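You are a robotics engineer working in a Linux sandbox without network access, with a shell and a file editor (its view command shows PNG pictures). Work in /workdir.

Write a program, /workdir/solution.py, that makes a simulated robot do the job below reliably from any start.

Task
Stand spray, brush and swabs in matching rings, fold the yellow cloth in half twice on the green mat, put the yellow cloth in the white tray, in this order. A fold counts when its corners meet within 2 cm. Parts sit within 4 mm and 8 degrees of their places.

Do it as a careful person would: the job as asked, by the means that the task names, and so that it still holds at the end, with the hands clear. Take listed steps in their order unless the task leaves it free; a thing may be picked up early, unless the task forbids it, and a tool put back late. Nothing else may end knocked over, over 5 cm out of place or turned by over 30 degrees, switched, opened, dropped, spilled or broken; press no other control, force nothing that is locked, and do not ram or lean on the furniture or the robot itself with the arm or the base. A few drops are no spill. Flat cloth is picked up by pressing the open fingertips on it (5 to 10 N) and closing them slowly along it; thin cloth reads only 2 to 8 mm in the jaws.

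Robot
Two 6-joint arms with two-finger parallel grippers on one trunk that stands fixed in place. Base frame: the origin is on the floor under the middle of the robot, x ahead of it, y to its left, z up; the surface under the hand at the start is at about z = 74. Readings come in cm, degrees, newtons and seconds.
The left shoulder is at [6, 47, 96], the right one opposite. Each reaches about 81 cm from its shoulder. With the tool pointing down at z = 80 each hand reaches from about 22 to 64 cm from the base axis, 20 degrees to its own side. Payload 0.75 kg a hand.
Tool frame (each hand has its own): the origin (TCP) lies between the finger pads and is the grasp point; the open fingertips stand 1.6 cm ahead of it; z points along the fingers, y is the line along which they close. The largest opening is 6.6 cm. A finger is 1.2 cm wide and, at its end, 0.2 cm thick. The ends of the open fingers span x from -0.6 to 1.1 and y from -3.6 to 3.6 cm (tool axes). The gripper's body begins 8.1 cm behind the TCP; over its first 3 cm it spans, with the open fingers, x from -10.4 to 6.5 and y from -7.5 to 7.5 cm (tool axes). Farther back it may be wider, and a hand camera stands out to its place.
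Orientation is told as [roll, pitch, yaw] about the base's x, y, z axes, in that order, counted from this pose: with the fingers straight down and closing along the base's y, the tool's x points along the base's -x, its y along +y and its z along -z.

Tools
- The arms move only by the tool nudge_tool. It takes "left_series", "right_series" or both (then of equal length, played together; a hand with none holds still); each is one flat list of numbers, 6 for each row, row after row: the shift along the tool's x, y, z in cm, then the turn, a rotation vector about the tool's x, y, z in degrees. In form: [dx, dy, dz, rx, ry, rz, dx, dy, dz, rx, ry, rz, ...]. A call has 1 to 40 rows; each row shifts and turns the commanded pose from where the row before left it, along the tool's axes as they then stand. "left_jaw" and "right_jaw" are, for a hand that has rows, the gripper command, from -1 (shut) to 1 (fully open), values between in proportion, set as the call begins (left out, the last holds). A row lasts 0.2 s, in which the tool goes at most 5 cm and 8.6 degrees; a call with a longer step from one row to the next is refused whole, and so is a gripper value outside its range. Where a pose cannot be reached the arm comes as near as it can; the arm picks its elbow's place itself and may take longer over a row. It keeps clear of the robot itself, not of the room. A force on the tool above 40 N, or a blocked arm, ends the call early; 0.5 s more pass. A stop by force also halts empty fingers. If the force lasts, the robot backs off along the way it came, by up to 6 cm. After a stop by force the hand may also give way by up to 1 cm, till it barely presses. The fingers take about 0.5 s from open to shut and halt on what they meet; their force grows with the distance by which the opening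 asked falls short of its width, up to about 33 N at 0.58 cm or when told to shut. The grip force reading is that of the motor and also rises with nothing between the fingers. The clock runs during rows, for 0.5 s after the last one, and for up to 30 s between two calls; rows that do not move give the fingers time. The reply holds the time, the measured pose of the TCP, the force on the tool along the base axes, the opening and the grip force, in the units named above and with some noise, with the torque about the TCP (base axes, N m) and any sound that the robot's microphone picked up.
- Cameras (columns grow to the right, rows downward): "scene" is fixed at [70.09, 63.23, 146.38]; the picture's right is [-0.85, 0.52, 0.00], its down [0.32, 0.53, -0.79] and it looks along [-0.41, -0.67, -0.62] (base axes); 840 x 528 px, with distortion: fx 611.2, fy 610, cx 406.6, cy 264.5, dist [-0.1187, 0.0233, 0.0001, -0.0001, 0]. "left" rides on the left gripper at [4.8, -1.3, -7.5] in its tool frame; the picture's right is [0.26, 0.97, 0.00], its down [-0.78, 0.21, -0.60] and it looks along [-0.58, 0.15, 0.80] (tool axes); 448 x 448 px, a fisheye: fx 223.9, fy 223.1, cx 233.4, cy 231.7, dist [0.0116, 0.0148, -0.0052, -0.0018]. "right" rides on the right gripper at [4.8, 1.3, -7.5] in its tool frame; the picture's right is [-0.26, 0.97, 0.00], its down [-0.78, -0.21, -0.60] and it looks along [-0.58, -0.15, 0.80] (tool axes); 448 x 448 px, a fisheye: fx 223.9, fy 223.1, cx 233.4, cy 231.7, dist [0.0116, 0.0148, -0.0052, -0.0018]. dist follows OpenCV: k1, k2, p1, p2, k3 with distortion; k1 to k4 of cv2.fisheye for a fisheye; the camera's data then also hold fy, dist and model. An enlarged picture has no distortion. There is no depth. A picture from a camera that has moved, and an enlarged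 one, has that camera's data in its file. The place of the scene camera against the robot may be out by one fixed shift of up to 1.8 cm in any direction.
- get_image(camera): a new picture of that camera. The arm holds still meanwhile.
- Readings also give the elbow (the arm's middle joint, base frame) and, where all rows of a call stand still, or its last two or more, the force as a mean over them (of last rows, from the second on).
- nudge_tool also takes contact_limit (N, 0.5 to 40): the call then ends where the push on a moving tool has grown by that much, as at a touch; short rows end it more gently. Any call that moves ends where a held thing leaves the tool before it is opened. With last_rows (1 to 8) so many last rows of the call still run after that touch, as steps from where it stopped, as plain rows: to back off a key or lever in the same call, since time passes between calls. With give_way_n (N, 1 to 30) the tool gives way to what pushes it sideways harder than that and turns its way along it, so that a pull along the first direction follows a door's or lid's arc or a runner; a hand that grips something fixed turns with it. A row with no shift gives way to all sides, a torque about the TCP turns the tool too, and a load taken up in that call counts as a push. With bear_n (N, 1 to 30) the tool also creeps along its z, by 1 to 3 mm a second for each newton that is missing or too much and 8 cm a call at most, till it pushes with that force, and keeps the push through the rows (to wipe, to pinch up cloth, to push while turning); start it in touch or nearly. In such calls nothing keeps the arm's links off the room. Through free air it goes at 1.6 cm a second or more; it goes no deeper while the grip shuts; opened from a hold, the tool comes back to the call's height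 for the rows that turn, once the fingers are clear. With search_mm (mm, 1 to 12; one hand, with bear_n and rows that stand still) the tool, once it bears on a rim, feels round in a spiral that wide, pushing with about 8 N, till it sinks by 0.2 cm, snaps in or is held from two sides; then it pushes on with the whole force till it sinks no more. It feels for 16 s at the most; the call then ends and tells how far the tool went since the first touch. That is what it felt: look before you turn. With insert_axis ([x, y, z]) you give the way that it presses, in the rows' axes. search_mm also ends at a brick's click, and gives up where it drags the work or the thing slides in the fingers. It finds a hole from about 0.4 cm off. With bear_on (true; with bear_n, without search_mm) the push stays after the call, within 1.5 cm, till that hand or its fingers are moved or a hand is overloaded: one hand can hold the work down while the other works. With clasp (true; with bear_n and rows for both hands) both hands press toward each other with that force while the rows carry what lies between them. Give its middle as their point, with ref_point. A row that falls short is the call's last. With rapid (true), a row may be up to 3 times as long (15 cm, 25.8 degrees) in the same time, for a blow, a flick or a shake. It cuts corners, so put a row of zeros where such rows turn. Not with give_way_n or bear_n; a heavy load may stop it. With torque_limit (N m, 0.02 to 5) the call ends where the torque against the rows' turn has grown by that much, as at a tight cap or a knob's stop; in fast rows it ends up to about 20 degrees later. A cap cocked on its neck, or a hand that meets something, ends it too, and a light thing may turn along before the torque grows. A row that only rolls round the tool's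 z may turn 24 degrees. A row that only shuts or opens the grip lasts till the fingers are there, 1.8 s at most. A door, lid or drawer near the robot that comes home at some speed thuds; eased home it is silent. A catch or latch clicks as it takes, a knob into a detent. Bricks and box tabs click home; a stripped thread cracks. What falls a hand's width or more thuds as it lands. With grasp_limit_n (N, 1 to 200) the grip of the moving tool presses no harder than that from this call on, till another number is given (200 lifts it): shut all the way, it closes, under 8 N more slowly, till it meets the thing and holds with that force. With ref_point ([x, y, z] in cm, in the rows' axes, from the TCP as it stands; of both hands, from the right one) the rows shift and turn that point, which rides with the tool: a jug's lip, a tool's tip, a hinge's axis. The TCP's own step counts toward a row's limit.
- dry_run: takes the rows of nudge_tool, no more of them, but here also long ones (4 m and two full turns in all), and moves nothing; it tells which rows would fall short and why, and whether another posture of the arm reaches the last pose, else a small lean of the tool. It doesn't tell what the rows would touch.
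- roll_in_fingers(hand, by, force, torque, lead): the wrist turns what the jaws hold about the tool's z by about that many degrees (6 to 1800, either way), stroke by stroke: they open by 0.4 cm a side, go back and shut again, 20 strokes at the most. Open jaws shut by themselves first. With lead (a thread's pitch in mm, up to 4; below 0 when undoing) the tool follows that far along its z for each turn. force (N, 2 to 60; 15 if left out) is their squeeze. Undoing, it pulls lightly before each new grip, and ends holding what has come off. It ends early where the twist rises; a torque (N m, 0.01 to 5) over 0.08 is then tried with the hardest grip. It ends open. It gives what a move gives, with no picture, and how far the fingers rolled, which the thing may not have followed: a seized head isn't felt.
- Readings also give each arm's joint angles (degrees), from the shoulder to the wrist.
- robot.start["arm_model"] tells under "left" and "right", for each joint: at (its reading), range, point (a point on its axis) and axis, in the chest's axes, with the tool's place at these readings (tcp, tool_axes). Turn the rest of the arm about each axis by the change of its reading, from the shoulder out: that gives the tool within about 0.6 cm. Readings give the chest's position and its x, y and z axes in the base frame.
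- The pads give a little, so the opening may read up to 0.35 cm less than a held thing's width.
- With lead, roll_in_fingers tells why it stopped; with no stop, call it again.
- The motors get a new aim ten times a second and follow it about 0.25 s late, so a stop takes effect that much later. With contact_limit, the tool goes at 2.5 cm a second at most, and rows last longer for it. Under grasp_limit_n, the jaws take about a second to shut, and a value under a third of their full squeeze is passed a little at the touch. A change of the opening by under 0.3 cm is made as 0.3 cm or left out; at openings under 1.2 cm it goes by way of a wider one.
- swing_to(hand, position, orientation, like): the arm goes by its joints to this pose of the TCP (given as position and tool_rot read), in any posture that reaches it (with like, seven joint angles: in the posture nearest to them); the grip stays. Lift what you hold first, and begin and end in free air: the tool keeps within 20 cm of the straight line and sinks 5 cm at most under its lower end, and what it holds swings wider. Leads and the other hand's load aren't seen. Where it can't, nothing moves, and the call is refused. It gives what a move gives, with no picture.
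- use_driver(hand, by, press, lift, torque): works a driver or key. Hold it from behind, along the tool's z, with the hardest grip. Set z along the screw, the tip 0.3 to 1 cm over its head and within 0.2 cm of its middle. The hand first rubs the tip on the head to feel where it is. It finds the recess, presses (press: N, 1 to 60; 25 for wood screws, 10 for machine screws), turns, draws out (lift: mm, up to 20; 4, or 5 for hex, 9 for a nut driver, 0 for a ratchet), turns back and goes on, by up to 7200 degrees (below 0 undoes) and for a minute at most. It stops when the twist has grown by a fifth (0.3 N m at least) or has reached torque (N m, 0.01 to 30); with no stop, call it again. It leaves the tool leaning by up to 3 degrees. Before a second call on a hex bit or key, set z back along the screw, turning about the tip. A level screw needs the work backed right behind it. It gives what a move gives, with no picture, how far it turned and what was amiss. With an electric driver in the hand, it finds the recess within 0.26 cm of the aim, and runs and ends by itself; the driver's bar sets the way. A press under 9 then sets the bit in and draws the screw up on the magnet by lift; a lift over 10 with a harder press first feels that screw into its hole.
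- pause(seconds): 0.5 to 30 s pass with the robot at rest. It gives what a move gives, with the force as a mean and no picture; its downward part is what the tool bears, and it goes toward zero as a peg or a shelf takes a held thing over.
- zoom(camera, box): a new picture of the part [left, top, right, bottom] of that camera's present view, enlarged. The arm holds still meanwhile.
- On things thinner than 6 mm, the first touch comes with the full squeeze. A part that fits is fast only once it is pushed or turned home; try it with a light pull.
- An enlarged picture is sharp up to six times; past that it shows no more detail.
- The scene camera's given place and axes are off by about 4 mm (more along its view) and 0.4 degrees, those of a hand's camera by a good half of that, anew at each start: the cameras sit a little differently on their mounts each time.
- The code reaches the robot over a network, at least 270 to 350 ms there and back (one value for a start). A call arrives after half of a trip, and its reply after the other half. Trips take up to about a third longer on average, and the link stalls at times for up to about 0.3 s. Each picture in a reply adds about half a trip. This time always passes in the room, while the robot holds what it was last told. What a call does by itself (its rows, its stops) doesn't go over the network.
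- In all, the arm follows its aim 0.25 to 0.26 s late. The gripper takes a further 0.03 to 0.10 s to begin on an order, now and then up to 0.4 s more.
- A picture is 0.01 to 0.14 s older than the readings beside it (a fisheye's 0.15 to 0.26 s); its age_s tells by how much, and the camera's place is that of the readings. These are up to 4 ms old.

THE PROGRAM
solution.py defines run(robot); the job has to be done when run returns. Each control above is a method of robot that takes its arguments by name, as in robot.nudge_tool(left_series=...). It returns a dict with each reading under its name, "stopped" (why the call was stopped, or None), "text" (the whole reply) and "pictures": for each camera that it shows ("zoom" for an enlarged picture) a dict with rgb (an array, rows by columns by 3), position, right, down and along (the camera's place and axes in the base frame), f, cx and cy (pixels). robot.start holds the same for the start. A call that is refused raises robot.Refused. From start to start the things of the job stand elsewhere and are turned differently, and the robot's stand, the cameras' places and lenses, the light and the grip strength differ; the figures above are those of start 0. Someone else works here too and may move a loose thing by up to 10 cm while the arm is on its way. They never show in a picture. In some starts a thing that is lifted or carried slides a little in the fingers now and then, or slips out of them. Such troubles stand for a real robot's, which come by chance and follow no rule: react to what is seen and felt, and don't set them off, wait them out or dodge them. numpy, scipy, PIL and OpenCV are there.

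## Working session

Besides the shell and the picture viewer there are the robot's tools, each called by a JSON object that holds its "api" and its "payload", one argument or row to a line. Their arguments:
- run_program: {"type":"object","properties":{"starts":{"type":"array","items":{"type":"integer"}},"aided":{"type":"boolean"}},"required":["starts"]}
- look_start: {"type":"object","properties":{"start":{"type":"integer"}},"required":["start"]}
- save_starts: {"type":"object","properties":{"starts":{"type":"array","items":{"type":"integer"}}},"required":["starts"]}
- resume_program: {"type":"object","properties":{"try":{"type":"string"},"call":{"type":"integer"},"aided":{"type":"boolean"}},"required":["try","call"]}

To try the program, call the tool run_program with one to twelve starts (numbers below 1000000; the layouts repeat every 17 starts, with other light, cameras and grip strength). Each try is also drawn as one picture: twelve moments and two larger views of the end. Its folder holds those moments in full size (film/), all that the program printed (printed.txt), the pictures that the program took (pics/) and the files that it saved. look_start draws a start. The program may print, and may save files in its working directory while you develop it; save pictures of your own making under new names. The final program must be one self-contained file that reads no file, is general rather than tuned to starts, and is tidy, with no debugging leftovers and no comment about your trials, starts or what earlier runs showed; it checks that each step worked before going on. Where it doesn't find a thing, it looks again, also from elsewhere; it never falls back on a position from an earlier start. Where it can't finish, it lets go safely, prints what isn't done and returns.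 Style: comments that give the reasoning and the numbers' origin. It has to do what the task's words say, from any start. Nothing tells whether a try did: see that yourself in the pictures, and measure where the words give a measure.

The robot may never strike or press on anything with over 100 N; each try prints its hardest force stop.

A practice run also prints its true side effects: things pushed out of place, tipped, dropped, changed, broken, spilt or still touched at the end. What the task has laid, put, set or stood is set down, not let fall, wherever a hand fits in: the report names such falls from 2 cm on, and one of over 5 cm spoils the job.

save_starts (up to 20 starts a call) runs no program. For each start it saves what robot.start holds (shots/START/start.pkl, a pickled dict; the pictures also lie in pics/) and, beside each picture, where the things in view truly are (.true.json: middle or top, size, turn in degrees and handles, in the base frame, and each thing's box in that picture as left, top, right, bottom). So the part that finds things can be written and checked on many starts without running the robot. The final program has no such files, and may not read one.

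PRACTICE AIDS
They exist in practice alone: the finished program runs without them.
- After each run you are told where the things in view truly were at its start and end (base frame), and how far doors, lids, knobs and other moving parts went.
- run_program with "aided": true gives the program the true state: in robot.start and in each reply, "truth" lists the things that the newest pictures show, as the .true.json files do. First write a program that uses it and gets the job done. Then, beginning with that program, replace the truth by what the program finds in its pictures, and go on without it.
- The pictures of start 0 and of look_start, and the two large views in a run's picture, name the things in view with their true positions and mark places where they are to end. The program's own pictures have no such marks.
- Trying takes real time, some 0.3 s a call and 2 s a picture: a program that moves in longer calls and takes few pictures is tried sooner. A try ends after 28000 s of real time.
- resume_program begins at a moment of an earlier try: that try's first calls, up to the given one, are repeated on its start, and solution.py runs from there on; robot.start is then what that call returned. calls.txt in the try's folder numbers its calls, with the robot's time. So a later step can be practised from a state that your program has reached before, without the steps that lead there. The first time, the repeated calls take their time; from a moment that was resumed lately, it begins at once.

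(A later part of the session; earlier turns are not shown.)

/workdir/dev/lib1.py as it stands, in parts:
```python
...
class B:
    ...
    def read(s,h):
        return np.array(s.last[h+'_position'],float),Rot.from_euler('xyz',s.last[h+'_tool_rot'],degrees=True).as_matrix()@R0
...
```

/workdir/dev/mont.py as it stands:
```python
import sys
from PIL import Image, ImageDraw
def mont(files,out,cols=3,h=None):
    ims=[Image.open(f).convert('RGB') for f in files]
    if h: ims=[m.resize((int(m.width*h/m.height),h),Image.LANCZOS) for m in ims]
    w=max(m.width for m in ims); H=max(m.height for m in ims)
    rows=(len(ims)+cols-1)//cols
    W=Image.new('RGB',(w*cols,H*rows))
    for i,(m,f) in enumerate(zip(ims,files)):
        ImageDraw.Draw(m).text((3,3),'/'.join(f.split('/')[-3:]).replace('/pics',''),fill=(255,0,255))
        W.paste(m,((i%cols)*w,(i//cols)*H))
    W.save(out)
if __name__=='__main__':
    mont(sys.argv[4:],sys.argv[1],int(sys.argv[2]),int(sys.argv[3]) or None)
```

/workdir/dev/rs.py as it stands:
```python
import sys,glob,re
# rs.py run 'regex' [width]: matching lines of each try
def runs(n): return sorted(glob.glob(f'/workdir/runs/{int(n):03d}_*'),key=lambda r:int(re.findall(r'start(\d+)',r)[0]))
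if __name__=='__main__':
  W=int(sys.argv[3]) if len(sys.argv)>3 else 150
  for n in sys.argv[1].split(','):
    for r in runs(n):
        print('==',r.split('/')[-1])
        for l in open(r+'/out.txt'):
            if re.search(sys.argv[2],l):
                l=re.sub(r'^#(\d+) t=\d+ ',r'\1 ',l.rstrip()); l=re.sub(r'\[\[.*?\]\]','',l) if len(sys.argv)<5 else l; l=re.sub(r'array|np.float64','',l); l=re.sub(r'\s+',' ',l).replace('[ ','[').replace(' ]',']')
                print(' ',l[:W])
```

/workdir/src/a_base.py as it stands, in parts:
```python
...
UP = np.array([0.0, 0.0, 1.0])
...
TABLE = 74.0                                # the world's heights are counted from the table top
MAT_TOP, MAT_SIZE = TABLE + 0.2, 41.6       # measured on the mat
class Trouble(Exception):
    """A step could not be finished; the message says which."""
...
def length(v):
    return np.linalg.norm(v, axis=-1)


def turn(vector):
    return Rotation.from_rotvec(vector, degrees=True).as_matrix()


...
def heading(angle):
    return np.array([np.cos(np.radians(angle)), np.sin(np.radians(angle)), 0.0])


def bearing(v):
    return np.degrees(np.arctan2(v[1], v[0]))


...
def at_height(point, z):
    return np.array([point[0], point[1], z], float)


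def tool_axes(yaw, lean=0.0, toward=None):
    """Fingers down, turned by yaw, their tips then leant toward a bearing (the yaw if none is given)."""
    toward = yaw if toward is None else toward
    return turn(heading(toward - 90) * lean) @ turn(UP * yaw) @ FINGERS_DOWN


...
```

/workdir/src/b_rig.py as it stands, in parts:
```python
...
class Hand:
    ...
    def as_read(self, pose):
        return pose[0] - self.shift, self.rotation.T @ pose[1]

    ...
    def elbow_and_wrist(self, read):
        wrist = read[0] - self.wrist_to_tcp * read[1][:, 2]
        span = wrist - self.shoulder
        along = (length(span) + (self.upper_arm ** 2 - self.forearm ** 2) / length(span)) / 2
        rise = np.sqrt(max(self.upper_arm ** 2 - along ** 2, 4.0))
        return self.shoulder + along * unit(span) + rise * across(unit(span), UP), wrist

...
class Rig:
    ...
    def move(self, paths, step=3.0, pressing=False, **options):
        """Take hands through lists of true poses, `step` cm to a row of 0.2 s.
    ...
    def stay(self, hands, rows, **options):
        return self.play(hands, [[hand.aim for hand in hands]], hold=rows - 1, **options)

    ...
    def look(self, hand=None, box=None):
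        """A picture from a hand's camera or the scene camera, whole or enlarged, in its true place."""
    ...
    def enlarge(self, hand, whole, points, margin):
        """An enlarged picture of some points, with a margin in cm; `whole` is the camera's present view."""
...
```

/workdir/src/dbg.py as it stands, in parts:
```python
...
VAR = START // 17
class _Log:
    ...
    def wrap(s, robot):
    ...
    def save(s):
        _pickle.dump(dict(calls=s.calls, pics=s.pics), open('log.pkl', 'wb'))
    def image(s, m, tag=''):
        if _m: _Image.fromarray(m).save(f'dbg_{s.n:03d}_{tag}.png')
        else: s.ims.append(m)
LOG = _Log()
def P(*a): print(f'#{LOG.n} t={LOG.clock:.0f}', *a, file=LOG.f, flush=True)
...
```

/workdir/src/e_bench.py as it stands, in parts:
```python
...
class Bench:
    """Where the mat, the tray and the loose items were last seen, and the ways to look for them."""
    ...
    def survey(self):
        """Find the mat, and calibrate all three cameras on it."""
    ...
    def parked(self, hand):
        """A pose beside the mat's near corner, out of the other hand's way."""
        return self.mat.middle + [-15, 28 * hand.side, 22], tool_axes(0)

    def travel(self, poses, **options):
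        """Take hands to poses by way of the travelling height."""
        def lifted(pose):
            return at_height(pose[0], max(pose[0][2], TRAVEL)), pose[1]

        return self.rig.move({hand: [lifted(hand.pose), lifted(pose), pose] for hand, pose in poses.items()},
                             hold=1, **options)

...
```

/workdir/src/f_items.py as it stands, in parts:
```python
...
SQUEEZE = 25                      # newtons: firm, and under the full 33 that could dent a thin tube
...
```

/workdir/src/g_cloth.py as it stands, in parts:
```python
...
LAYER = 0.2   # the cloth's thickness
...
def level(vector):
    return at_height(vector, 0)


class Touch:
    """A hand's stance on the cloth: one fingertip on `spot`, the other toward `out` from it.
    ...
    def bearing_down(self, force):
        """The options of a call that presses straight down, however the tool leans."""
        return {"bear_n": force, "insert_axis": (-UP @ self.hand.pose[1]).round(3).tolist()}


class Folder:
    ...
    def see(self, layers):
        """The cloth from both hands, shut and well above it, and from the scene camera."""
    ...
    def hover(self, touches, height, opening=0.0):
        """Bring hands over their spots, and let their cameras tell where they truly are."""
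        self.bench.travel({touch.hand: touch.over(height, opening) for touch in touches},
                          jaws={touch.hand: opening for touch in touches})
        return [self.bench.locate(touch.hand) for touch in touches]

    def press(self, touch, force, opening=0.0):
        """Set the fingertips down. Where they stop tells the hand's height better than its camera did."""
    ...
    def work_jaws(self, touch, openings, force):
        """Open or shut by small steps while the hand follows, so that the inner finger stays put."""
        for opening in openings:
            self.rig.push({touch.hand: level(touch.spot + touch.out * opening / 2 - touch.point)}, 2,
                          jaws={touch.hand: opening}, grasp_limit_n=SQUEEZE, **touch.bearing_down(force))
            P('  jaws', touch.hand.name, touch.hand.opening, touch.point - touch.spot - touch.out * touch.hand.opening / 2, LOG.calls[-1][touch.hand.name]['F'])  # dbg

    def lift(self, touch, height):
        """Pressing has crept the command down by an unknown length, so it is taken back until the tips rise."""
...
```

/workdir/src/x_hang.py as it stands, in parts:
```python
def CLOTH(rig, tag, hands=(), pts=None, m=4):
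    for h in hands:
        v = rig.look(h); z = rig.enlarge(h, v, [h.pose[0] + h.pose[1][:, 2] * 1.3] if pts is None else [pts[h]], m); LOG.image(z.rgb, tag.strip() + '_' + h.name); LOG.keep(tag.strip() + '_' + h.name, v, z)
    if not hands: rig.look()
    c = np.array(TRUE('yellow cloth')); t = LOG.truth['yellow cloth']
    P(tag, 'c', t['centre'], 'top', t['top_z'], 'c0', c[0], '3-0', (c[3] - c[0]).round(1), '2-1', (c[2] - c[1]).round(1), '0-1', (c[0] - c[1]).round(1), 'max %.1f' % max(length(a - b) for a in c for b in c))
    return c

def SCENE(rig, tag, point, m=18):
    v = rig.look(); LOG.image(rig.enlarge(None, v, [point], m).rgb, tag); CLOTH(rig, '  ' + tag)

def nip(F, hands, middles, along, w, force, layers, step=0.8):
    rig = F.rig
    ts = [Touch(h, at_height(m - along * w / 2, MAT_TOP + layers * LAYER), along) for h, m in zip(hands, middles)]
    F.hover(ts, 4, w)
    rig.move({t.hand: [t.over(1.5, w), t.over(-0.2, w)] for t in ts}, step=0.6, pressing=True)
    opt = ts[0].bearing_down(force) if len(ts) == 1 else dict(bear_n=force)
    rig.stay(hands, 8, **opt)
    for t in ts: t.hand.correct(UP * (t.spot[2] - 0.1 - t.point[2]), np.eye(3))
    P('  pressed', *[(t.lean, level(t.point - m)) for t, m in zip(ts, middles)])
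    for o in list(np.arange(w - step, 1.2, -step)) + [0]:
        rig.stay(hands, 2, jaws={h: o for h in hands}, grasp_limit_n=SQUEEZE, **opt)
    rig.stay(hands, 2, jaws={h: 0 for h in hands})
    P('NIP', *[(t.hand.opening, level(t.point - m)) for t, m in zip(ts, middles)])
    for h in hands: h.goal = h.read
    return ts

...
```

View /tmp/m.png

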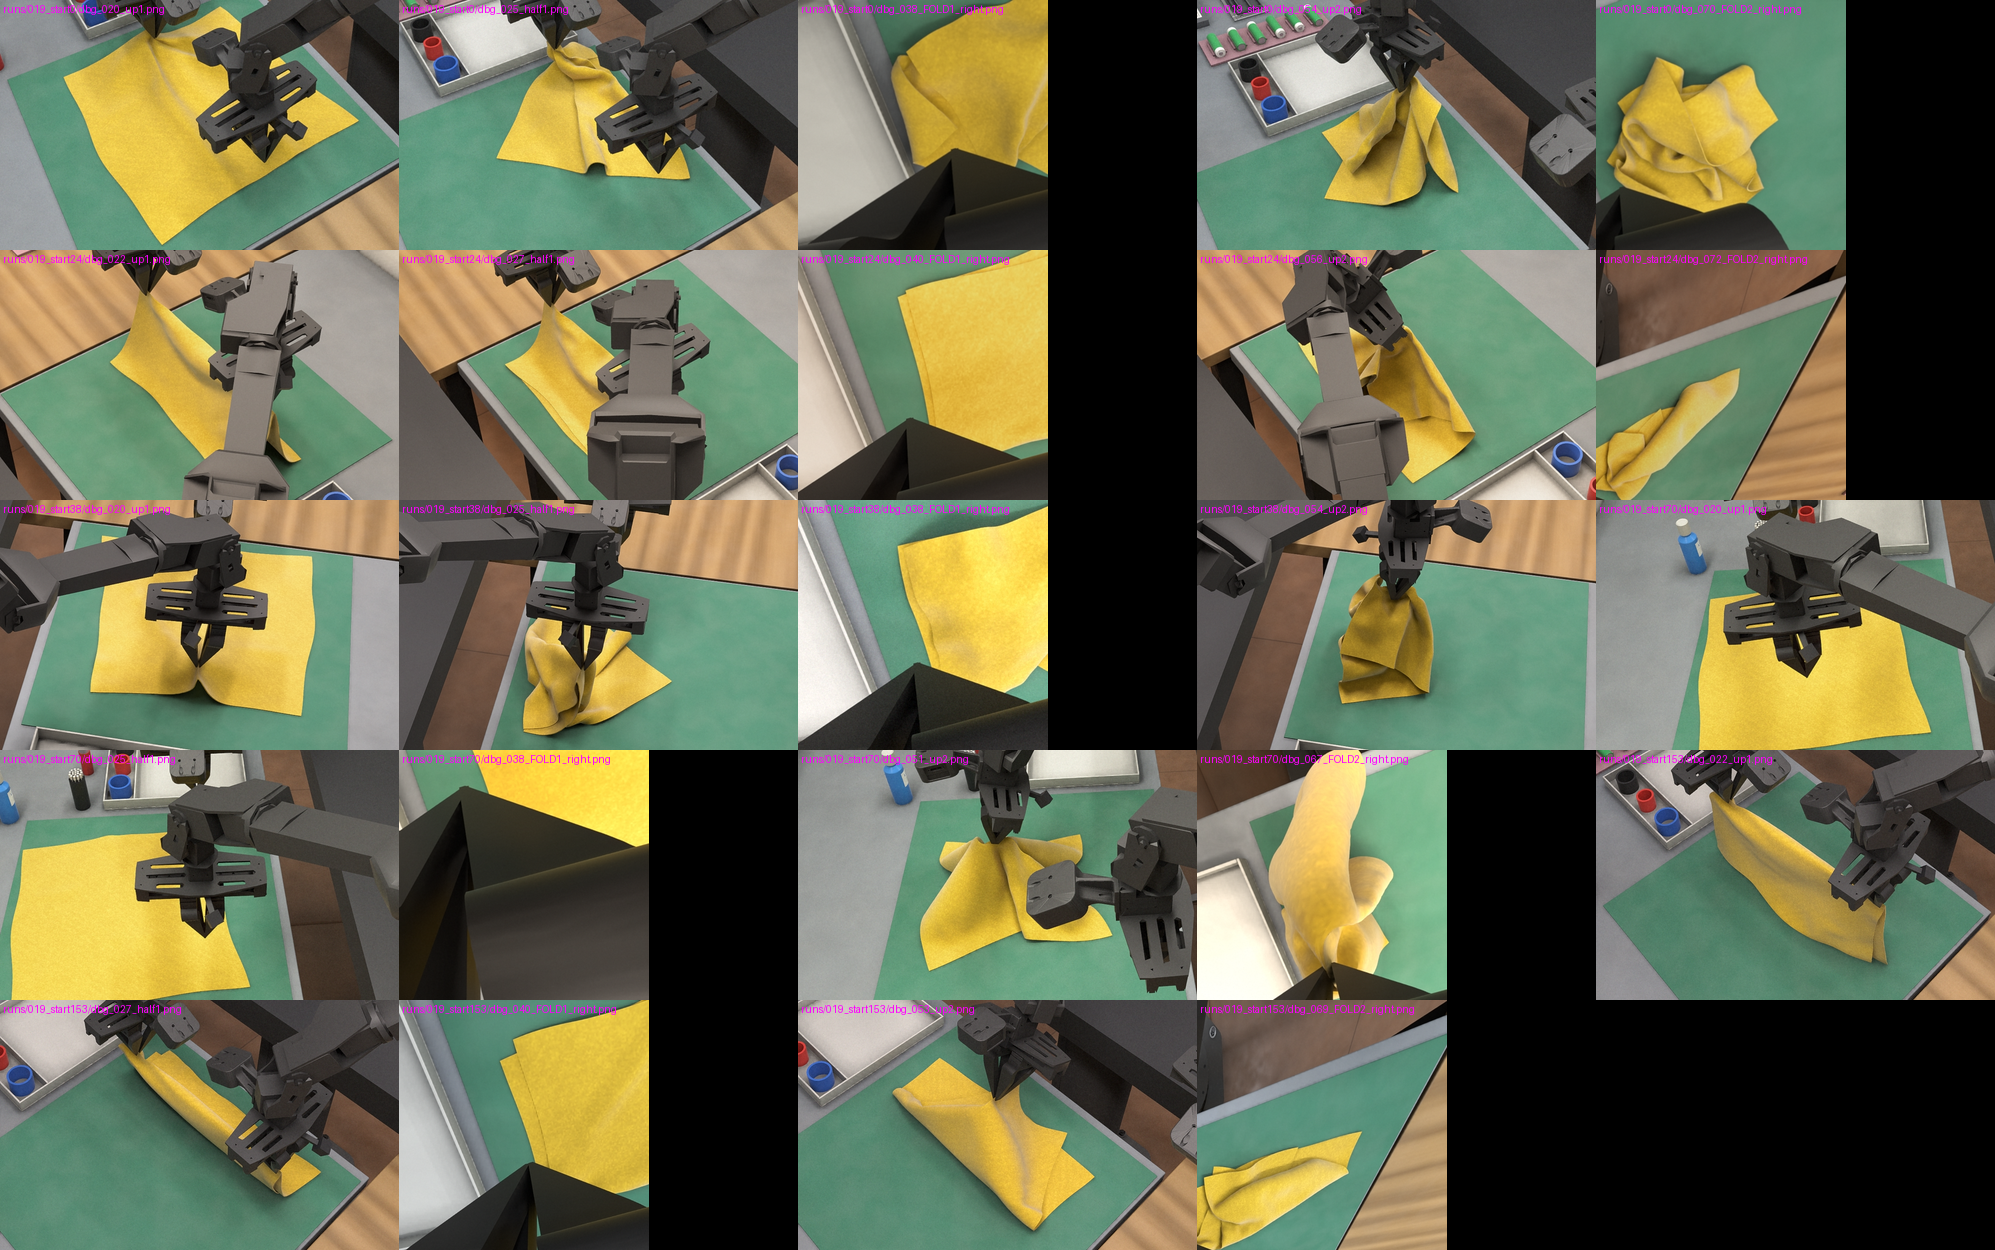

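```bash
cd /workdir/src; python3 - <<'E'
s=open('x_hang.py').read()
head=s[:s.index('def nip(')]
body='''
def reachable(t, point, axes):
    radial = bearing(point - t.hand.shoulder)
    for lean in range(0, 50):
        pose = t.pose(point, turn(heading(radial - 90) * lean) @ axes)
        if length(t.hand.elbow_and_wrist(t.hand.as_read(pose))[1] - t.hand.shoulder) < 58.6: break
    return pose

def nip(F, hand, middle, along, w, force, mode):
    rig = F.rig
    for attempt in range(3):
        t = Touch(hand, at_height(middle - along * w / 2, MAT_TOP + LAYER), along)
        F.hover([t], 4, w); F.press(t, force, w); p0 = t.point
        if mode == 'slow':
            for _ in range(3):
                if not rig.stay([hand], 12, jaws={hand: 0}, grasp_limit_n=6, **t.bearing_down(force)): break
        else:
            for o in list(np.arange(w - 1.2, 1.2, -1.2)) + [0]: rig.stay([hand], 2, jaws={hand: o}, grasp_limit_n=SQUEEZE, **t.bearing_down(force))
        g = hand.opening
        rig.stay([hand], 3, jaws={hand: 0}, grasp_limit_n=200)
        P('NIP', hand.name, attempt, g, hand.opening, level(p0 - middle), level(t.point - middle))
        if hand.opening > 0.12:
            F.lift(t, 1); return t
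        rig.stay([hand], 2, jaws={hand: 3}); F.lift(t, 3)
    raise Trouble('no nip')

def pinch(F, hand, rim, out, d, layers, lean=0, roll=3, least=0.12):
    rig = F.rig; w = d + 1.4
    for attempt in range(3):
        t = Touch(hand, at_height(rim - out * d, MAT_TOP + layers * LAYER * 0.7), out, roll + (0, -1.5, 1.5)[attempt], lean)
        F.hover([t], 4, w); F.press(t, 7, w); p0 = t.spot
        F.work_jaws(t, list(np.arange(w - 1, 1.2, -1)) + [0], 7)
        rig.stay([hand], 2, jaws={hand: 0}, grasp_limit_n=200)
        P('PINCHED', hand.name, attempt, t.lean, hand.opening, level(p0 - rim + out * d), level(t.point - t.spot))
        if hand.opening > least:
            F.lift(t, 1.5); v = rig.look(hand); LOG.image(rig.enlarge(hand, v, [t.point], 6).rgb, 'pinch'); return t
        rig.stay([hand], 2, jaws={hand: 2}); F.lift(t, 3)
    raise Trouble('no pinch')

def lay(F, ts, ends, yaw, u, hang, extra, power, tag, clear=1.0):
    rig = F.rig; high = ends[0][2] + hang + clear; axes = [turn(UP * yaw) @ t.axes for t in ts]; starts = [t.point for t in ts]
    rig.move({t.hand: [reachable(t, at_height(p, z), t.axes) for z in np.linspace(p[2], high, 5)] for t, p in zip(ts, starts)}, step=1.2, hold=1)
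    SCENE(rig, 'up' + tag, np.mean([t.point for t in ts], 0) - UP * 6, 15)
    P('  gaps', *[t.hand.opening for t in ts])
    rig.move({t.hand: [reachable(t, at_height(p + (e - u * (hang + extra) - p) * x, high), turn(UP * yaw * x) @ t.axes) for x in np.linspace(0.25, 1, 4)] for t, e, p in zip(ts, ends, starts)}, step=1.5, hold=1)
    s = np.linspace(0, 1, 13)
    def path(t, e, a, ss): return [reachable(t, e - u * (hang + extra) * (1 - x) + UP * (hang + clear) * (1 - x ** power), a) for x in ss]
    rig.move({t.hand: path(t, e, a, s[1:]) for t, e, a in zip(ts, ends, axes)}, step=1.2, hold=1)
    CLOTH(rig, '  down' + tag)
    rig.stay([t.hand for t in ts], 2, jaws={t.hand: 2.4 for t in ts})
    rig.move({t.hand: [reachable(t, t.point + UP * 5, t.hand.pose[1])] for t in ts}, step=1.0)

def run(robot):
    robot = LOG.wrap(robot)
    try:
        V = dict(w1=(4.8, 6.0)[VAR % 2], mode=('slow', 'steps')[VAR // 2 % 2], inset=1.6, d2=(2.6, 3.4, 4.2)[VAR % 3], dS=(2.6, 3.4)[VAR // 6 % 2], pull=(0.3, 1.0)[VAR // 3 % 2]); P('V', V)
        bench = Bench(robot); bench.survey(); rig = bench.rig; mat = bench.mat
        F = Folder(bench); sheet = F.see(1); hands = rig.hands; L, R = hands
        away, left = heading(mat.yaw), heading(mat.yaw + 90); cs = sheet.corners
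        mids = [(cs[0] + cs[3]) / 2 - sheet.left * V['inset'], (cs[1] + cs[2]) / 2 + sheet.left * V['inset']]
        ts = [nip(F, h, m, sheet.away, V['w1'], 7, V['mode']) for h, m in zip(hands, mids)]
        half = length(mids[0] - mids[1]) / 2; yaw = wrap(mat.yaw - bearing(ts[0].point - ts[1].point) + 90)
        centre = mat.middle + left * np.clip(2.5 - mat.middle[1], -4, 4)
        ends = [centre - away * 3.0 + left * half * h.side + UP * 0.6 for h in hands]
        lay(F, ts, ends, yaw, away, 16.1 - V['w1'] / 2, 5, 1.4, '1', 2.0)
        sheet = F.see(2); cs = sheet.corners; CLOTH(rig, 'FOLD1', [R], {R: sheet.middle}, 12)
        def rim(a, b, out):
            m = (a + b) / 2; o = sheet.outline; near = o[np.abs((o - m) @ sheet.left) < 1.0]
            return m + out * ((near - m) @ out).max()
        N, S = rim(cs[0], cs[1], -sheet.away), rim(cs[2], cs[3], sheet.away)
        bench.travel({L: bench.parked(L)}, step=4.0)
        tS = pinch(F, R, S, sheet.away, V['dS'], 2, lean=26)
        tN = pinch(F, L, N, -sheet.away, V['d2'], 2, lean=26)
        ts = [tN, tS]; apart = level(tS.point - tN.point); half = (length(apart) + V['pull']) / 2
        end = at_height(sheet.middle, MAT_TOP + 1.0); end[1] = max(-9.0, mat.middle[1] - 17)
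        lay(F, ts, [end - away * half, end + away * half], wrap(mat.yaw - bearing(apart)), -left, 15.0, 4.5, 1.4, '2', 2.0)
        rig.move({L: [reachable(tN, tN.point + [-2, 12, 10], tN.axes)]}); bench.travel({L: bench.parked(L)}, step=4.0)
        bench.travel({R: (at_height(end + left * 7 - away * 8, TABLE + 15), tool_axes(0))}, jaws={R: 6.6})
        CLOTH(rig, 'FOLD2', [R], {R: end + left * 7}, 11)
    except Exception as e:
        import traceback; P('TROUBLE', traceback.format_exc()[-700:])
    finally:
        LOG.save()
'''
open('x_hang.py','w').write(head+body)
E
./mk.sh b_rig.py c_mat.py d_solids.py e_bench.py f_items.py g_cloth.py x_hang.py
```

```text
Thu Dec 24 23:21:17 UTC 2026
```

{"api": "run_program", "payload": {
  "starts": [0,24,38,64,70,100,105,128,141],
  "aided": true
}}

```text
start 0: the program ran to its end; ended at 144 s after 75 calls; force stops 0; side effects: none; picture: runs/020_start0/film.png
truly, at the start (base frame, cm): screen spray middle [61.4, -45.0, 79.6], turned 40.0 degrees; dust brush middle [69.0, -16.5, 78.2], turned 88.0 degrees; swab tube middle [67.9, -31.0, 78.0], turned -88.0 degrees; yellow cloth middle [46.0, 7.0, 74.3], its own corners [[27.6, 22.0, 74.3], [31.1, -10.2, 74.3], [63.3, -7.4, 74.3], [59.8, 24.8, 74.3]], 100% lying open; green mat top [47.3, 8.0, 74.2], turned 90.0 degrees; white tray top [39.1, -25.0, 74.4], turned 90.0 degrees; battery cell middle [34.8, -43.0, 75.5], turned -90.0 degrees; battery cell middle [38.8, -43.0, 75.5], turned 90.0 degrees; white tray middle [41.8, -25.0, 75.7], turned -90.0 degrees; battery cell middle [42.8, -43.0, 75.5], turned 90.0 degrees; battery cell middle [46.8, -43.0, 75.5], turned -90.0 degrees; cell rest middle [44.8, -43.0, 74.5], turned -90.0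 degrees; battery cell middle [50.8, -43.0, 75.5], turned -90.0 degrees; battery cell middle [54.8, -43.0, 75.5], turned 90.0 degrees; lower battery shell middle [44.8, -64.0, 74.6], turned -90.0 degrees
truly, at the end (base frame, cm): screen spray middle [61.4, -45.0, 79.6], turned 40.0 degrees; dust brush middle [69.0, -16.5, 78.2], turned 88.0 degrees; swab tube middle [67.9, -31.0, 78.0], turned -88.0 degrees; yellow cloth middle [38.0, -3.6, 75.2], its own corners [[34.6, 10.3, 74.3], [31.8, -2.4, 74.4], [32.2, -3.7, 74.3], [28.9, 6.7, 74.4]], 32% lying open; green mat top [47.3, 8.0, 74.2], turned 90.0 degrees; white tray top [39.1, -25.0, 74.4], turned 90.0 degrees; white tray middle [41.8, -25.0, 75.7], turned -90.0 degrees; battery cell middle [34.8, -43.0, 75.5], turned -90.0 degrees; battery cell middle [38.8, -43.0, 75.5], turned 90.0 degrees

start 24: the program ran to its end; ended at 154 s after 78 calls; force stops 0; side effects: none; picture: runs/020_start24/film.png
truly, at the start (base frame, cm): screen spray middle [67.1, -28.9, 79.6], turned -89.0 degrees; dust brush middle [61.1, -39.8, 78.2], turned 88.0 degrees; swab tube middle [60.5, -25.8, 78.0], turned -92.0 degrees; yellow cloth middle [49.2, 7.8, 74.3], its own corners [[32.6, 24.6, 74.3], [32.7, -7.7, 74.3], [65.0, -8.3, 74.3], [64.9, 24.0, 74.3]], 100% lying open; green mat top [47.3, 8.0, 74.2], turned 90.0 degrees; white tray top [39.1, -25.0, 74.4], turned 90.0 degrees; minus contact middle [35.6, -83.1, 75.5], turned -90.0 degrees; bridge contact middle [42.2, -83.1, 75.5], turned -90.0 degrees; contact rest middle [44.8, -85.5, 74.5], turned -90.0 degrees; lower battery shell middle [44.8, -64.0, 74.6], turned -90.0 degrees; white tray middle [41.8, -25.0, 75.7], turned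 -90.0 degrees; upper battery shell middle [56.3, -64.0, 74.7], turned -90.0 degrees; battery cell middle [34.8, -43.0, 75.5], turned -90.0 degrees; battery cell middle [38.8, -43.0, 75.5], turned 90.0 degrees
truly, at the end (base frame, cm): screen spray middle [67.1, -28.9, 79.6], turned -89.0 degrees; dust brush middle [61.1, -39.8, 78.2], turned 88.0 degrees; swab tube middle [60.5, -25.8, 78.0], turned -92.0 degrees; yellow cloth middle [38.8, -4.2, 75.3], its own corners [[32.1, 7.6, 74.3], [32.8, -4.4, 74.3], [31.8, -2.4, 74.3], [29.6, 4.4, 74.3]], 30% lying open; green mat top [47.3, 8.0, 74.2], turned 90.0 degrees; white tray top [39.1, -25.0, 74.4], turned 90.0 degrees; white tray middle [41.8, -25.0, 75.7], turned -90.0 degrees; port board middle [48.8, 58.8, 75.6], turned -90.0 degrees; loudspeaker middle [54.7, 58.8, 75.7], turned -90.0 degrees; phone battery middle [48.7, 65.4, 75.7], turned -90.0 degrees; module rest middle [53.3, 63.0, 74.7], turned -90.0 degrees; battery cell middle [34.8, -43.0, 75.5], turned -90.0 degrees; battery cell middle [38.8, -43.0, 75.5], turned 90.0 degrees; link strip middle [59.3, 63.4, 75.6], turned -90.0 degrees; battery cell middle [42.8, -43.0, 75.5], turned 90.0 degrees

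start 38: the program ran to its end; ended at 155 s after 83 calls; force stops 0; side effects: none; picture: runs/020_start38/film.png
truly, at the start (base frame, cm): screen spray middle [63.7, -40.5, 79.6], turned -136.0 degrees; dust brush middle [59.7, -25.6, 78.2], turned -145.0 degrees; swab tube middle [68.8, -22.5, 78.0], turned -136.0 degrees; yellow cloth middle [47.5, 6.2, 74.3], its own corners [[29.7, 21.9, 74.3], [32.0, -10.4, 74.3], [64.2, -8.8, 74.3], [62.0, 23.4, 74.3]], 100% lying open; green mat top [47.3, 3.0, 74.2], turned 90.0 degrees; white tray top [39.1, -30.0, 74.4], turned 90.0 degrees; minus contact middle [35.6, -88.1, 75.5], turned -90.0 degrees; bridge contact middle [42.2, -88.1, 75.5], turned -90.0 degrees; lower battery shell middle [44.8, -69.0, 74.6], turned -90.0 degrees; contact rest middle [44.8, -90.5, 74.5], turned -90.0 degrees; battery cell middle [34.8, -48.0, 75.5], turned -90.0 degrees; upper battery shell middle [56.3, -69.0, 74.7], turned -90.0 degrees; battery cell middle [38.8, -48.0, 75.5], turned 90.0 degrees; battery cell middle [42.8, -48.0, 75.5], turned 90.0 degrees; cell rest middle [44.8, -48.0, 74.5], turned -90.0 degrees
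truly, at the end (base frame, cm): screen spray middle [63.7, -40.5, 79.6], turned -136.0 degrees; dust brush middle [59.7, -25.6, 78.2], turned -145.0 degrees; swab tube middle [68.8, -22.5, 78.0], turned -136.0 degrees; yellow cloth middle [37.7, -4.5, 75.0], its own corners [[29.0, 6.5, 74.5], [30.8, -2.2, 74.3], [30.4, -2.4, 74.5], [29.7, 5.2, 74.3]], 30% lying open; green mat top [47.3, 3.0, 74.2], turned 90.0 degrees; white tray top [39.1, -30.0, 74.4], turned 90.0 degrees; white tray middle [41.8, -30.0, 75.7], turned -90.0 degrees; port board middle [48.8, 53.8, 75.6], turned -90.0 degrees; loudspeaker middle [54.7, 53.8, 75.7], turned -90.0 degrees; phone battery middle [48.7, 60.4, 75.7], turned -90.0 degrees; module rest middle [53.3, 58.0, 74.7], turned -90.0 degrees; link strip middle [59.3, 58.4, 75.6], turned -90.0 degrees

start 64: the program ran to its end; ended at 162 s after 83 calls; force stops 0; side effects: none; picture: runs/020_start64/film.png
truly, at the start (base frame, cm): screen spray middle [66.5, -18.6, 79.6], turned 165.0 degrees; dust brush middle [65.7, -30.4, 78.2], turned -76.0 degrees; swab tube middle [60.9, -41.2, 78.0], turned 7.0 degrees; yellow cloth middle [45.7, 5.7, 74.3], its own corners [[27.6, 21.0, 74.3], [30.5, -11.2, 74.3], [62.7, -9.0, 74.3], [59.8, 23.2, 74.3]], 100% lying open; green mat top [47.3, 8.0, 74.2], turned 90.0 degrees; white tray top [39.1, -25.0, 74.4], turned 90.0 degrees; white tray middle [41.8, -25.0, 75.7], turned -90.0 degrees; battery cell middle [38.8, -43.0, 75.5], turned 90.0 degrees; battery cell middle [34.8, -43.0, 75.5], turned -90.0 degrees; battery cell middle [42.8, -43.0, 75.5], turned 90.0 degrees; battery cell middle [46.8, -43.0, 75.5], turned -90.0 degrees; cell rest middle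 [44.8, -43.0, 74.5], turned -90.0 degrees; battery cell middle [50.8, -43.0, 75.5], turned -90.0 degrees; battery cell middle [54.8, -43.0, 75.5], turned 90.0 degrees
truly, at the end (base frame, cm): screen spray middle [66.5, -18.6, 79.6], turned 165.0 degrees; dust brush middle [65.7, -30.4, 78.2], turned -76.0 degrees; swab tube middle [60.9, -41.2, 78.0], turned 7.0 degrees; yellow cloth middle [40.5, -2.1, 75.2], its own corners [[29.7, 7.1, 74.3], [28.3, -0.2, 74.3], [50.2, 4.5, 74.3], [41.2, 10.3, 74.3]], 38% lying open; green mat top [47.3, 8.0, 74.2], turned 90.0 degrees; white tray top [39.1, -25.0, 74.4], turned 90.0 degrees; white tray middle [41.8, -25.0, 75.7], turned -90.0 degrees; port board middle [48.8, 58.8, 75.6], turned -90.0 degrees; loudspeaker middle [54.7, 58.8, 75.7], turned -90.0 degrees; phone battery middle [48.7, 65.4, 75.7], turned -90.0 degrees; module rest middle [53.3, 63.0, 74.7], turned -90.0 degrees; link strip middle [59.3, 63.4, 75.6], turned -90.0 degrees; battery cell middle [34.8, -43.0, 75.5], turned -90.0 degrees; battery cell middle [38.8, -43.0, 75.5], turned 90.0 degrees

start 70: the program ran to its end; ended at 159 s after 78 calls; force stops 0; side effects: none; picture: runs/020_start70/film.png
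truly, at the start (base frame, cm): screen spray middle [71.4, -23.9, 79.6], turned 0.0 degrees; dust brush middle [58.7, -35.9, 78.2], turned -178.0 degrees; swab tube middle [58.8, -26.3, 78.0], turned -145.0 degrees; yellow cloth middle [50.5, -1.5, 74.3], its own corners [[31.9, 13.1, 74.3], [35.9, -18.9, 74.3], [68.0, -15.5, 74.3], [64.0, 16.5, 74.3]], 100% lying open; green mat top [47.3, -2.0, 74.2], turned 90.0 degrees; white tray top [39.1, -35.0, 74.4], turned 90.0 degrees; white tray middle [41.8, -35.0, 75.7], turned -90.0 degrees; battery cell middle [42.8, -53.0, 75.5], turned 90.0 degrees; battery cell middle [46.8, -53.0, 75.5], turned -90.0 degrees; battery cell middle [38.8, -53.0, 75.5], turned 90.0 degrees; battery cell middle [50.8, -53.0, 75.5], turned -90.0 degrees; battery cell middle [34.8, -53.0, 75.5], turned -90.0 degrees; cell rest middle [44.8, -53.0, 74.5], turned -90.0 degrees; battery cell middle [54.8, -53.0, 75.5], turned 90.0 degrees
truly, at the end (base frame, cm): screen spray middle [71.4, -23.9, 79.6], turned 0.0 degrees; dust brush middle [58.7, -35.9, 78.2], turned -178.0 degrees; swab tube middle [58.8, -26.3, 78.0], turned -145.0 degrees; yellow cloth middle [37.4, -4.6, 74.6], its own corners [[29.0, 6.7, 74.6], [30.4, -2.5, 74.3], [30.7, -0.3, 74.3], [29.1, 6.6, 74.4]], 33% lying open; green mat top [47.3, -2.0, 74.2], turned 90.0 degrees; white tray top [39.1, -35.0, 74.4], turned 90.0 degrees; white tray middle [41.8, -35.0, 75.7], turned -90.0 degrees

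start 100: the program ran to its end; ended at 154 s after 79 calls; force stops 0; side effects: none; picture: runs/020_start100/film.png
truly, at the start (base frame, cm): screen spray middle [65.6, -42.1, 79.6], turned 99.0 degrees; dust brush middle [62.4, -29.7, 78.2], turned -149.0 degrees; swab tube middle [59.4, -42.3, 78.0], turned 51.0 degrees; yellow cloth middle [46.4, 0.3, 74.3], its own corners [[29.2, 16.6, 74.3], [30.3, -15.7, 74.3], [62.6, -15.3, 74.3], [61.5, 17.0, 74.3]], 100% lying open; green mat top [47.3, -2.0, 74.2], turned 90.0 degrees; white tray top [39.1, -35.0, 74.4], turned 90.0 degrees; battery cell middle [34.8, -53.0, 75.5], turned -90.0 degrees; battery cell middle [38.8, -53.0, 75.5], turned 90.0 degrees; white tray middle [41.8, -35.0, 75.7], turned -90.0 degrees; battery cell middle [42.8, -53.0, 75.5], turned 90.0 degrees; battery cell middle [46.8, -53.0, 75.5], turned -90.0 degrees; cell rest middle [44.8, -53.0, 74.5], turned -90.0 degrees; battery cell middle [50.8, -53.0, 75.5], turned -90.0 degrees; battery cell middle [54.8, -53.0, 75.5], turned 90.0 degrees
truly, at the end (base frame, cm): screen spray middle [65.6, -42.1, 79.6], turned 99.0 degrees; dust brush middle [62.4, -29.7, 78.2], turned -149.0 degrees; swab tube middle [59.4, -42.3, 78.0], turned 51.0 degrees; yellow cloth middle [37.4, -3.6, 75.1], its own corners [[34.1, 9.7, 74.3], [30.5, -3.1, 74.4], [28.0, -1.6, 74.4], [28.5, 7.2, 74.3]], 32% lying open; green mat top [47.3, -2.0, 74.2], turned 90.0 degrees; white tray top [39.1, -35.0, 74.4], turned 90.0 degrees; white tray middle [41.8, -35.0, 75.7], turned -90.0 degrees

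start 105: the program ran to its end; ended at 154 s after 82 calls; force stops 0; side effects: none; picture: runs/020_start105/film.png
truly, at the start (base frame, cm): screen spray middle [63.0, -22.0, 79.6], turned 85.0 degrees; dust brush middle [58.3, -20.8, 78.2], turned 3.0 degrees; swab tube middle [67.3, -28.1, 78.0], turned 127.0 degrees; yellow cloth middle [45.0, 7.6, 74.3], its own corners [[26.8, 22.7, 74.3], [30.0, -9.4, 74.3], [62.2, -6.9, 74.3], [58.9, 25.3, 74.3]], 100% lying open; green mat top [47.3, 8.0, 74.2], turned 90.0 degrees; white tray top [39.1, -25.0, 74.4], turned 90.0 degrees; white tray middle [41.8, -25.0, 75.7], turned -90.0 degrees; battery cell middle [42.8, -43.0, 75.5], turned 90.0 degrees; battery cell middle [38.8, -43.0, 75.5], turned 90.0 degrees; battery cell middle [46.8, -43.0, 75.5], turned -90.0 degrees; battery cell middle [34.8, -43.0, 75.5], turned -90.0 degrees; cell rest middle [44.8, -43.0, 74.5], turned -90.0 degrees; battery cell middle [50.8, -43.0, 75.5], turned -90.0 degrees; battery cell middle [54.8, -43.0, 75.5], turned 90.0 degrees
truly, at the end (base frame, cm): screen spray middle [63.0, -22.0, 79.6], turned 85.0 degrees; dust brush middle [58.3, -20.8, 78.2], turned 3.0 degrees; swab tube middle [67.3, -28.1, 78.0], turned 127.0 degrees; yellow cloth middle [38.1, -3.6, 75.3], its own corners [[30.2, 7.4, 74.5], [31.0, -2.1, 74.3], [32.1, 0.8, 74.3], [30.8, 7.0, 74.3]], 29% lying open; green mat top [47.3, 8.0, 74.2], turned 90.0 degrees; white tray top [39.1, -25.0, 74.4], turned 90.0 degrees; white tray middle [41.8, -25.0, 75.7], turned -90.0 degrees; port board middle [48.8, 58.8, 75.6], turned -90.0 degrees; loudspeaker middle [54.7, 58.8, 75.7], turned -90.0 degrees; phone battery middle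 [48.7, 65.4, 75.7], turned -90.0 degrees; module rest middle [53.3, 63.0, 74.7], turned -90.0 degrees; link strip middle [59.3, 63.4, 75.6], turned -90.0 degrees; battery cell middle [34.8, -43.0, 75.5], turned -90.0 degrees; battery cell middle [38.8, -43.0, 75.5], turned 90.0 degrees

start 128: the program ran to its end; ended at 147 s after 84 calls; force stops 0; side effects: none; picture: runs/020_start128/film.png
truly, at the start (base frame, cm): screen spray middle [60.0, -22.8, 79.6], turned 149.0 degrees; dust brush middle [60.8, -35.2, 78.2], turned -93.0 degrees; swab tube middle [68.4, -33.7, 78.0], turned -13.0 degrees; yellow cloth middle [45.0, 10.9, 74.3], its own corners [[26.7, 25.9, 74.3], [30.1, -6.2, 74.3], [62.2, -3.5, 74.3], [58.8, 28.6, 74.3]], 100% lying open; green mat top [47.3, 8.0, 74.2], turned 90.0 degrees; white tray top [39.1, -25.0, 74.4], turned 90.0 degrees; battery cell middle [42.8, -43.0, 75.5], turned 90.0 degrees; battery cell middle [38.8, -43.0, 75.5], turned 90.0 degrees; battery cell middle [46.8, -43.0, 75.5], turned -90.0 degrees; battery cell middle [34.8, -43.0, 75.5], turned -90.0 degrees; cell rest middle [44.8, -43.0, 74.5], turned -90.0 degrees; battery cell middle [50.8, -43.0, 75.5], turned -90.0 degrees; battery cell middle [54.8, -43.0, 75.5], turned 90.0 degrees; white tray middle [41.8, -25.0, 75.7], turned -90.0 degrees; lower battery shell middle [44.8, -64.0, 74.6], turned -90.0 degrees; upper battery shell middle [56.3, -64.0, 74.7], turned -90.0 degrees
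truly, at the end (base frame, cm): screen spray middle [60.0, -22.8, 79.6], turned 149.0 degrees; dust brush middle [60.8, -35.2, 78.2], turned -93.0 degrees; swab tube middle [68.4, -33.7, 78.0], turned -13.0 degrees; yellow cloth middle [37.2, -3.8, 74.9], its own corners [[27.5, 6.2, 74.3], [32.3, 0.3, 74.3], [29.7, -0.4, 74.3], [30.1, 6.6, 74.3]], 31% lying open; green mat top [47.3, 8.0, 74.2], turned 90.0 degrees; white tray top [39.1, -25.0, 74.4], turned 90.0 degrees; white tray middle [41.8, -25.0, 75.7], turned -90.0 degrees; battery cell middle [34.8, -43.0, 75.5], turned -90.0 degrees; battery cell middle [38.8, -43.0, 75.5], turned 90.0 degrees

start 141: the program ran to its end; ended at 144 s after 78 calls; force stops 0; side effects: none; picture: runs/020_start141/film.png
truly, at the start (base frame, cm): screen spray middle [72.9, -24.1, 79.6], turned 88.0 degrees; dust brush middle [60.4, -28.3, 78.2], turned -36.0 degrees; swab tube middle [61.7, -41.7, 78.0], turned 133.0 degrees; yellow cloth middle [48.7, -3.0, 74.3], its own corners [[29.2, 10.5, 74.3], [35.2, -21.3, 74.3], [67.0, -16.0, 74.3], [61.1, 15.8, 74.3]], 100% lying open; green mat top [47.3, -2.0, 74.2], turned 90.0 degrees; white tray top [39.1, -35.0, 74.4], turned 90.0 degrees; white tray middle [41.8, -35.0, 75.7], turned -90.0 degrees; battery cell middle [34.8, -53.0, 75.5], turned -90.0 degrees; battery cell middle [38.8, -53.0, 75.5], turned 90.0 degrees; battery cell middle [42.8, -53.0, 75.5], turned 90.0 degrees; battery cell middle [46.8, -53.0, 75.5], turned -90.0 degrees; cell rest middle [44.8, -53.0, 74.5], turned -90.0 degrees; battery cell middle [50.8, -53.0, 75.5], turned -90.0 degrees; battery cell middle [54.8, -53.0, 75.5], turned 90.0 degrees
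truly, at the end (base frame, cm): screen spray middle [72.9, -24.1, 79.6], turned 88.0 degrees; dust brush middle [60.4, -28.3, 78.2], turned -36.0 degrees; swab tube middle [61.7, -41.7, 78.0], turned 133.0 degrees; yellow cloth middle [36.3, -4.9, 75.6], its own corners [[28.9, 6.2, 74.4], [28.9, -5.2, 74.5], [28.6, -5.4, 74.3], [29.1, 2.3, 74.3]], 26% lying open; green mat top [47.3, -2.0, 74.2], turned 90.0 degrees; white tray top [39.1, -35.0, 74.4], turned 90.0 degrees; white tray middle [41.8, -35.0, 75.7], turned -90.0 degrees
```

```bash
cd /workdir; python3 dev/rs.py 20 ' V |NIP|PINCHED|gaps|FOLD1|up2|TROUB|other arm|force' 200 k | sed -e "s/'//g" | cut -c1-150
```

```text
== 020_start0
  0 V {w1: 4.8, mode: slow, inset: 1.6, d2: 2.6, dS: 2.6, pull: 0.3}
  14 NIP left 0 0.27 0.23 [0.07 -0.01 0.] [0.19 -0.01 0.]
  21 NIP right 0 3.99 0.21 [-0.03 -0.09 0.] [-0. -0.01 0.]
  26 gaps 0.23 0.21
  37 FOLD1 c [36.8, 3.7, 74.4] top 75.6 c0 [29.3 20.9 74.5] 3-0 [0.6 -1.1 -0.2] 2-1 [0.4 -1. -0.1] 0-1 [0.4 32.4 0.1] max 33.4
  46 PINCHED right 0 26 0.25 [0.16 0.35 0.] [0.39 -0.28 0.]
  58 PINCHED left 0 40 0.63 [0.18 -0.23 0.] [0.25 -0.22 0.]
  65 up2 c [38.0, 2.9, 86.3] top 94.1 c0 [35.8 10. 75.5] 3-0 [-5.8 -1.2 2.7] 2-1 [0.3 -0.8 -1.7] 0-1 [4.2 13.5 -5.3] max 15.3
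  65 gaps 0.23 0.23
== 020_start24
  0 V {w1: 6.0, mode: slow, inset: 1.6, d2: 3.4, dS: 2.6, pull: 0.3}
  14 NIP left 0 2.86 0.87 [-0.18 -0.1 0.] [-0.07 -0.39 0.]
  21 NIP right 0 1.84 0.24 [-0.27 0.07 0.] [-0.46 0.58 0.]
  27 gaps 0.22 0.24
  38 FOLD1 c [38.1, 3.3, 74.4] top 77.3 c0 [31.6 21. 74.4] 3-0 [-2.2 -2.5 0.] 2-1 [1.2 -2.4 -0.1] 0-1 [1.1 32.3 0.] max 34.7
  47 PINCHED right 0 26 0.24 [0.11 0.47 0.] [0.53 -0.32 0.]
  60 PINCHED left 0 26 0.26 [0.24 -0.11 0.] [-0.35 -0.22 0.]
  68 up2 c [37.7, 2.7, 87.0] top 93.8 c0 [31.3 7.3 78.6] 3-0 [-2.2 -2.6 3.] 2-1 [-1.6 0.4 -1.6] 0-1 [-0.1 10.6 -2.1] max 10.8
  68 gaps 0.24 0.22
== 020_start38
  0 V {w1: 4.8, mode: steps, inset: 1.6, d2: 4.2, dS: 2.6, pull: 0.3}
  16 NIP left 0 0.19 0.19 [-0.02 0.05 0.] [0.21 -0.24 0.]
  26 NIP right 0 0.22 0.22 [0.08 -0.04 0.] [0.28 0.18 0.]
  32 gaps 0.15 0.22
  43 FOLD1 c [37.2, 2.1, 74.4] top 75.6 c0 [29.9 19.1 74.5] 3-0 [0.2 -0.9 -0.2] 2-1 [0.3 -0.9 -0.1] 0-1 [0.4 32.4 0.1] max 33.3
  52 PINCHED right 0 26 0.22 [-0.01 0.43 0.] [0.42 -0.19 0.]
  66 PINCHED left 0 26 0.62 [0.21 -0.07 0.] [-0.59 -0.19 0.]
  73 up2 c [37.8, 2.0, 86.6] top 93.8 c0 [30.2 6.6 80.1] 3-0 [0.2 -0.5 0.1] 2-1 [-0.2 -0.3 -0.9] 0-1 [-1.2 11.3 -0.4] max 11.7
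  73 gaps 0.28 0.19
== 020_start64
  0 V {w1: 6.0, mode: steps, inset: 1.6, d2: 2.6, dS: 2.6, pull: 1.0}
  17 NIP left 0 0.27 0.27 [0.07 -0.03 0.] [0.75 -0.13 0.]
  28 NIP right 0 0.25 0.25 [0.09 0.16 0.] [0.42 0.67 0.]
  34 gaps 0.27 0.23
  45 FOLD1 c [37.3, 3.9, 74.4] top 75.5 c0 [28.3 20.8 74.3] 3-0 [3. -0.9 0.] 2-1 [2.9 -0.7 0.] 0-1 [0. 32.4 0.] max 33.2
  54 PINCHED right 0 26 0.25 [0.2 0.35 0.] [0.5 -0.23 0.]
  66 PINCHED left 0 34 0.27 [0.23 -0.11 0.] [0.05 -0.13 0.]
  73 up2 c [40.4, 3.7, 84.7] top 93.8 c0 [31.8 11.7 77.8] 3-0 [10.2 -1.9 -3.5] 2-1 [13.1 -3.4 -4.9] 0-1 [1.9 9.4 -1.4] max 17.4
  73 gaps 0.23 0.21
== 020_start70
  0 V {w1: 4.8, mode: slow, inset: 1.6, d2: 3.4, dS: 2.6, pull: 1.0}
  14 NIP left 0 1.24 0.41 [0.03 0.03 0.] [0.25 0.04 0.]
  21 NIP right 0 1.32 0.38 [0.16 0.35 0.] [0.36 0.36 0.]
  27 gaps 0.24 0.27
  38 FOLD1 c [37.2, 1.4, 74.4] top 75.5 c0 [29.7 18.4 74.5] 3-0 [0.2 -0.8 -0.2] 2-1 [0.2 -0.8 -0.1] 0-1 [0.2 32.4 0.1] max 33.2
  47 PINCHED right 0 26 0.19 [0.26 0.47 0.] [0.27 -0.03 0.]
  60 PINCHED left 0 26 0.27 [0.28 -0.24 0.] [-0.42 -0.21 0.]
  68 up2 c [37.3, 1.6, 87.1] top 93.9 c0 [29.2 8.7 80.9] 3-0 [0.6 -3.8 -0.9] 2-1 [-0.1 -0.2 -0.6] 0-1 [-0.8 13.4 -0.1] max 13.6
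  68 gaps 0.27 0.19
== 020_start100
  0 V {w1: 6.0, mode: slow, inset: 1.6, d2: 4.2, dS: 2.6, pull: 1.0}
  14 NIP left 0 3.4 0.37 [0.01 -0.17 0.] [-0.15 -0.46 0.]
  22 NIP right 0 1.04 0.63 [-0.03 0.11 0.] [-0.32 0.33 0.]
  27 gaps 0.22 0.22
  38 FOLD1 c [37.5, 1.6, 74.4] top 76.3 c0 [31.2 18.8 74.4] 3-0 [-2.3 -1.9 -0.1] 2-1 [-1.3 -1.2 -0.2] 0-1 [0.7 32.3 -0.1] max 33.6
  47 PINCHED right 0 26 0.22 [0.11 0.33 0.] [0.36 -0.34 0.]
  61 PINCHED left 0 26 0.22 [0.22 -0.4 0.] [-0.59 -0.35 0.]
  69 up2 c [38.2, 0.8, 87.0] top 94.2 c0 [34.4 9. 78.6] 3-0 [-2.9 -7. 1.9] 2-1 [-2. -0.7 0.] 0-1 [2.9 15.3 -3.8] max 17.2
  69 gaps 0.22 0.18
== 020_start105
  0 V {w1: 4.8, mode: steps, inset: 1.6, d2: 2.6, dS: 3.4, pull: 0.3}
  16 NIP left 0 0.23 0.23 [-0.13 -0.01 0.] [0.19 -0.03 0.]
  26 NIP right 0 0.23 0.23 [-0.02 0.05 0.] [0.01 0.5 0.]
  32 gaps 0.23 0.23
  43 FOLD1 c [37.3, 3.5, 74.4] top 75.5 c0 [29.8 20.5 74.5] 3-0 [0.3 -0.8 -0.2] 2-1 [0.3 -0.7 -0.1] 0-1 [0.3 32.4 0.1] max 33.1
  53 PINCHED right 0 26 0.2 [0.21 0.19 0.] [0.36 -0.17 0.]
  65 PINCHED left 0 42 0.3 [0.11 0.05 0.] [-0.37 -0.39 0.]
  72 up2 c [37.2, 3.1, 86.1] top 94.0 c0 [31.1 9.1 76.8] 3-0 [1. -0.4 -0.2] 2-1 [1.4 0.3 -1.8] 0-1 [1.3 9.4 -3.2] max 10.0
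  72 gaps 0.2 0.2
== 020_start128
  0 V {w1: 6.0, mode: steps, inset: 1.6, d2: 3.4, dS: 3.4, pull: 0.3}
  17 NIP left 0 0.24 0.24 [0.03 0.04 0.] [0.3 0.12 0.]
  27 NIP right 0 0.24 0.24 [-0.03 -0.03 0.] [-0. 0.48 0.]
  33 gaps 0.19 0.24
  44 FOLD1 c [37.2, 3.8, 74.4] top 75.6 c0 [28.9 19.9 74.3] 3-0 [3.1 1.1 0.] 2-1 [-2. 1.3 0.] 0-1 [-1.4 32.3 0.] max 33.4
  54 PINCHED right 0 26 0.22 [0.26 0.17 0.] [0.44 -0.17 0.]
  67 PINCHED left 0 36 0.29 [-0.13 -0.1 0.] [-0.37 -0.19 0.]
  74 up2 c [36.9, 3.3, 86.7] top 93.9 c0 [28.9 10.6 80.4] 3-0 [2.5 -3.7 -2.8] 2-1 [-2.9 1.4 1.2] 0-1 [-2.9 10.1 1.6] max 10.6
  74 gaps 0.29 0.22
== 020_start141
  0 V {w1: 4.8, mode: slow, inset: 1.6, d2: 4.2, dS: 3.4, pull: 0.3}
  14 NIP left 0 2.9 0.17 [0.02 -0.11 0.] [0.04 -0.1 0.]
  22 NIP right 0 3.11 0.24 [-0.06 -0.07 0.] [-0.19 -0.11 0.]
  27 gaps 0.17 0.24
  38 FOLD1 c [36.8, 1.8, 74.4] top 75.6 c0 [29.4 18.9 74.5] 3-0 [0.2 -1. -0.2] 2-1 [0.3 -0.9 -0.1] 0-1 [0.5 32.4 0.1] max 33.3
  48 PINCHED right 0 26 0.66 [0.22 0.1 0.] [0.22 -0.07 0.]
  61 PINCHED left 0 26 0.35 [0.24 -0.21 0.] [-0.43 -0.35 0.]
  68 up2 c [36.4, 1.0, 87.3] top 94.3 c0 [29.7 5.5 80.7] 3-0 [-0.6 -1.3 0.6] 2-1 [-0.2 -1. -1.1] 0-1 [1.1 11.9 -1.7] max 13.0
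  68 gaps 0.32 0.21
```

```bash
cd /workdir; python3 dev/mont.py /tmp/m.png 5 250 $(for s in 0 38 70 105 141; do ls runs/020_start$s/dbg_*_{FOLD1_right,pinch,up2,FOLD2_right}.png | tail -5; done)
```

```text
(no output)
```

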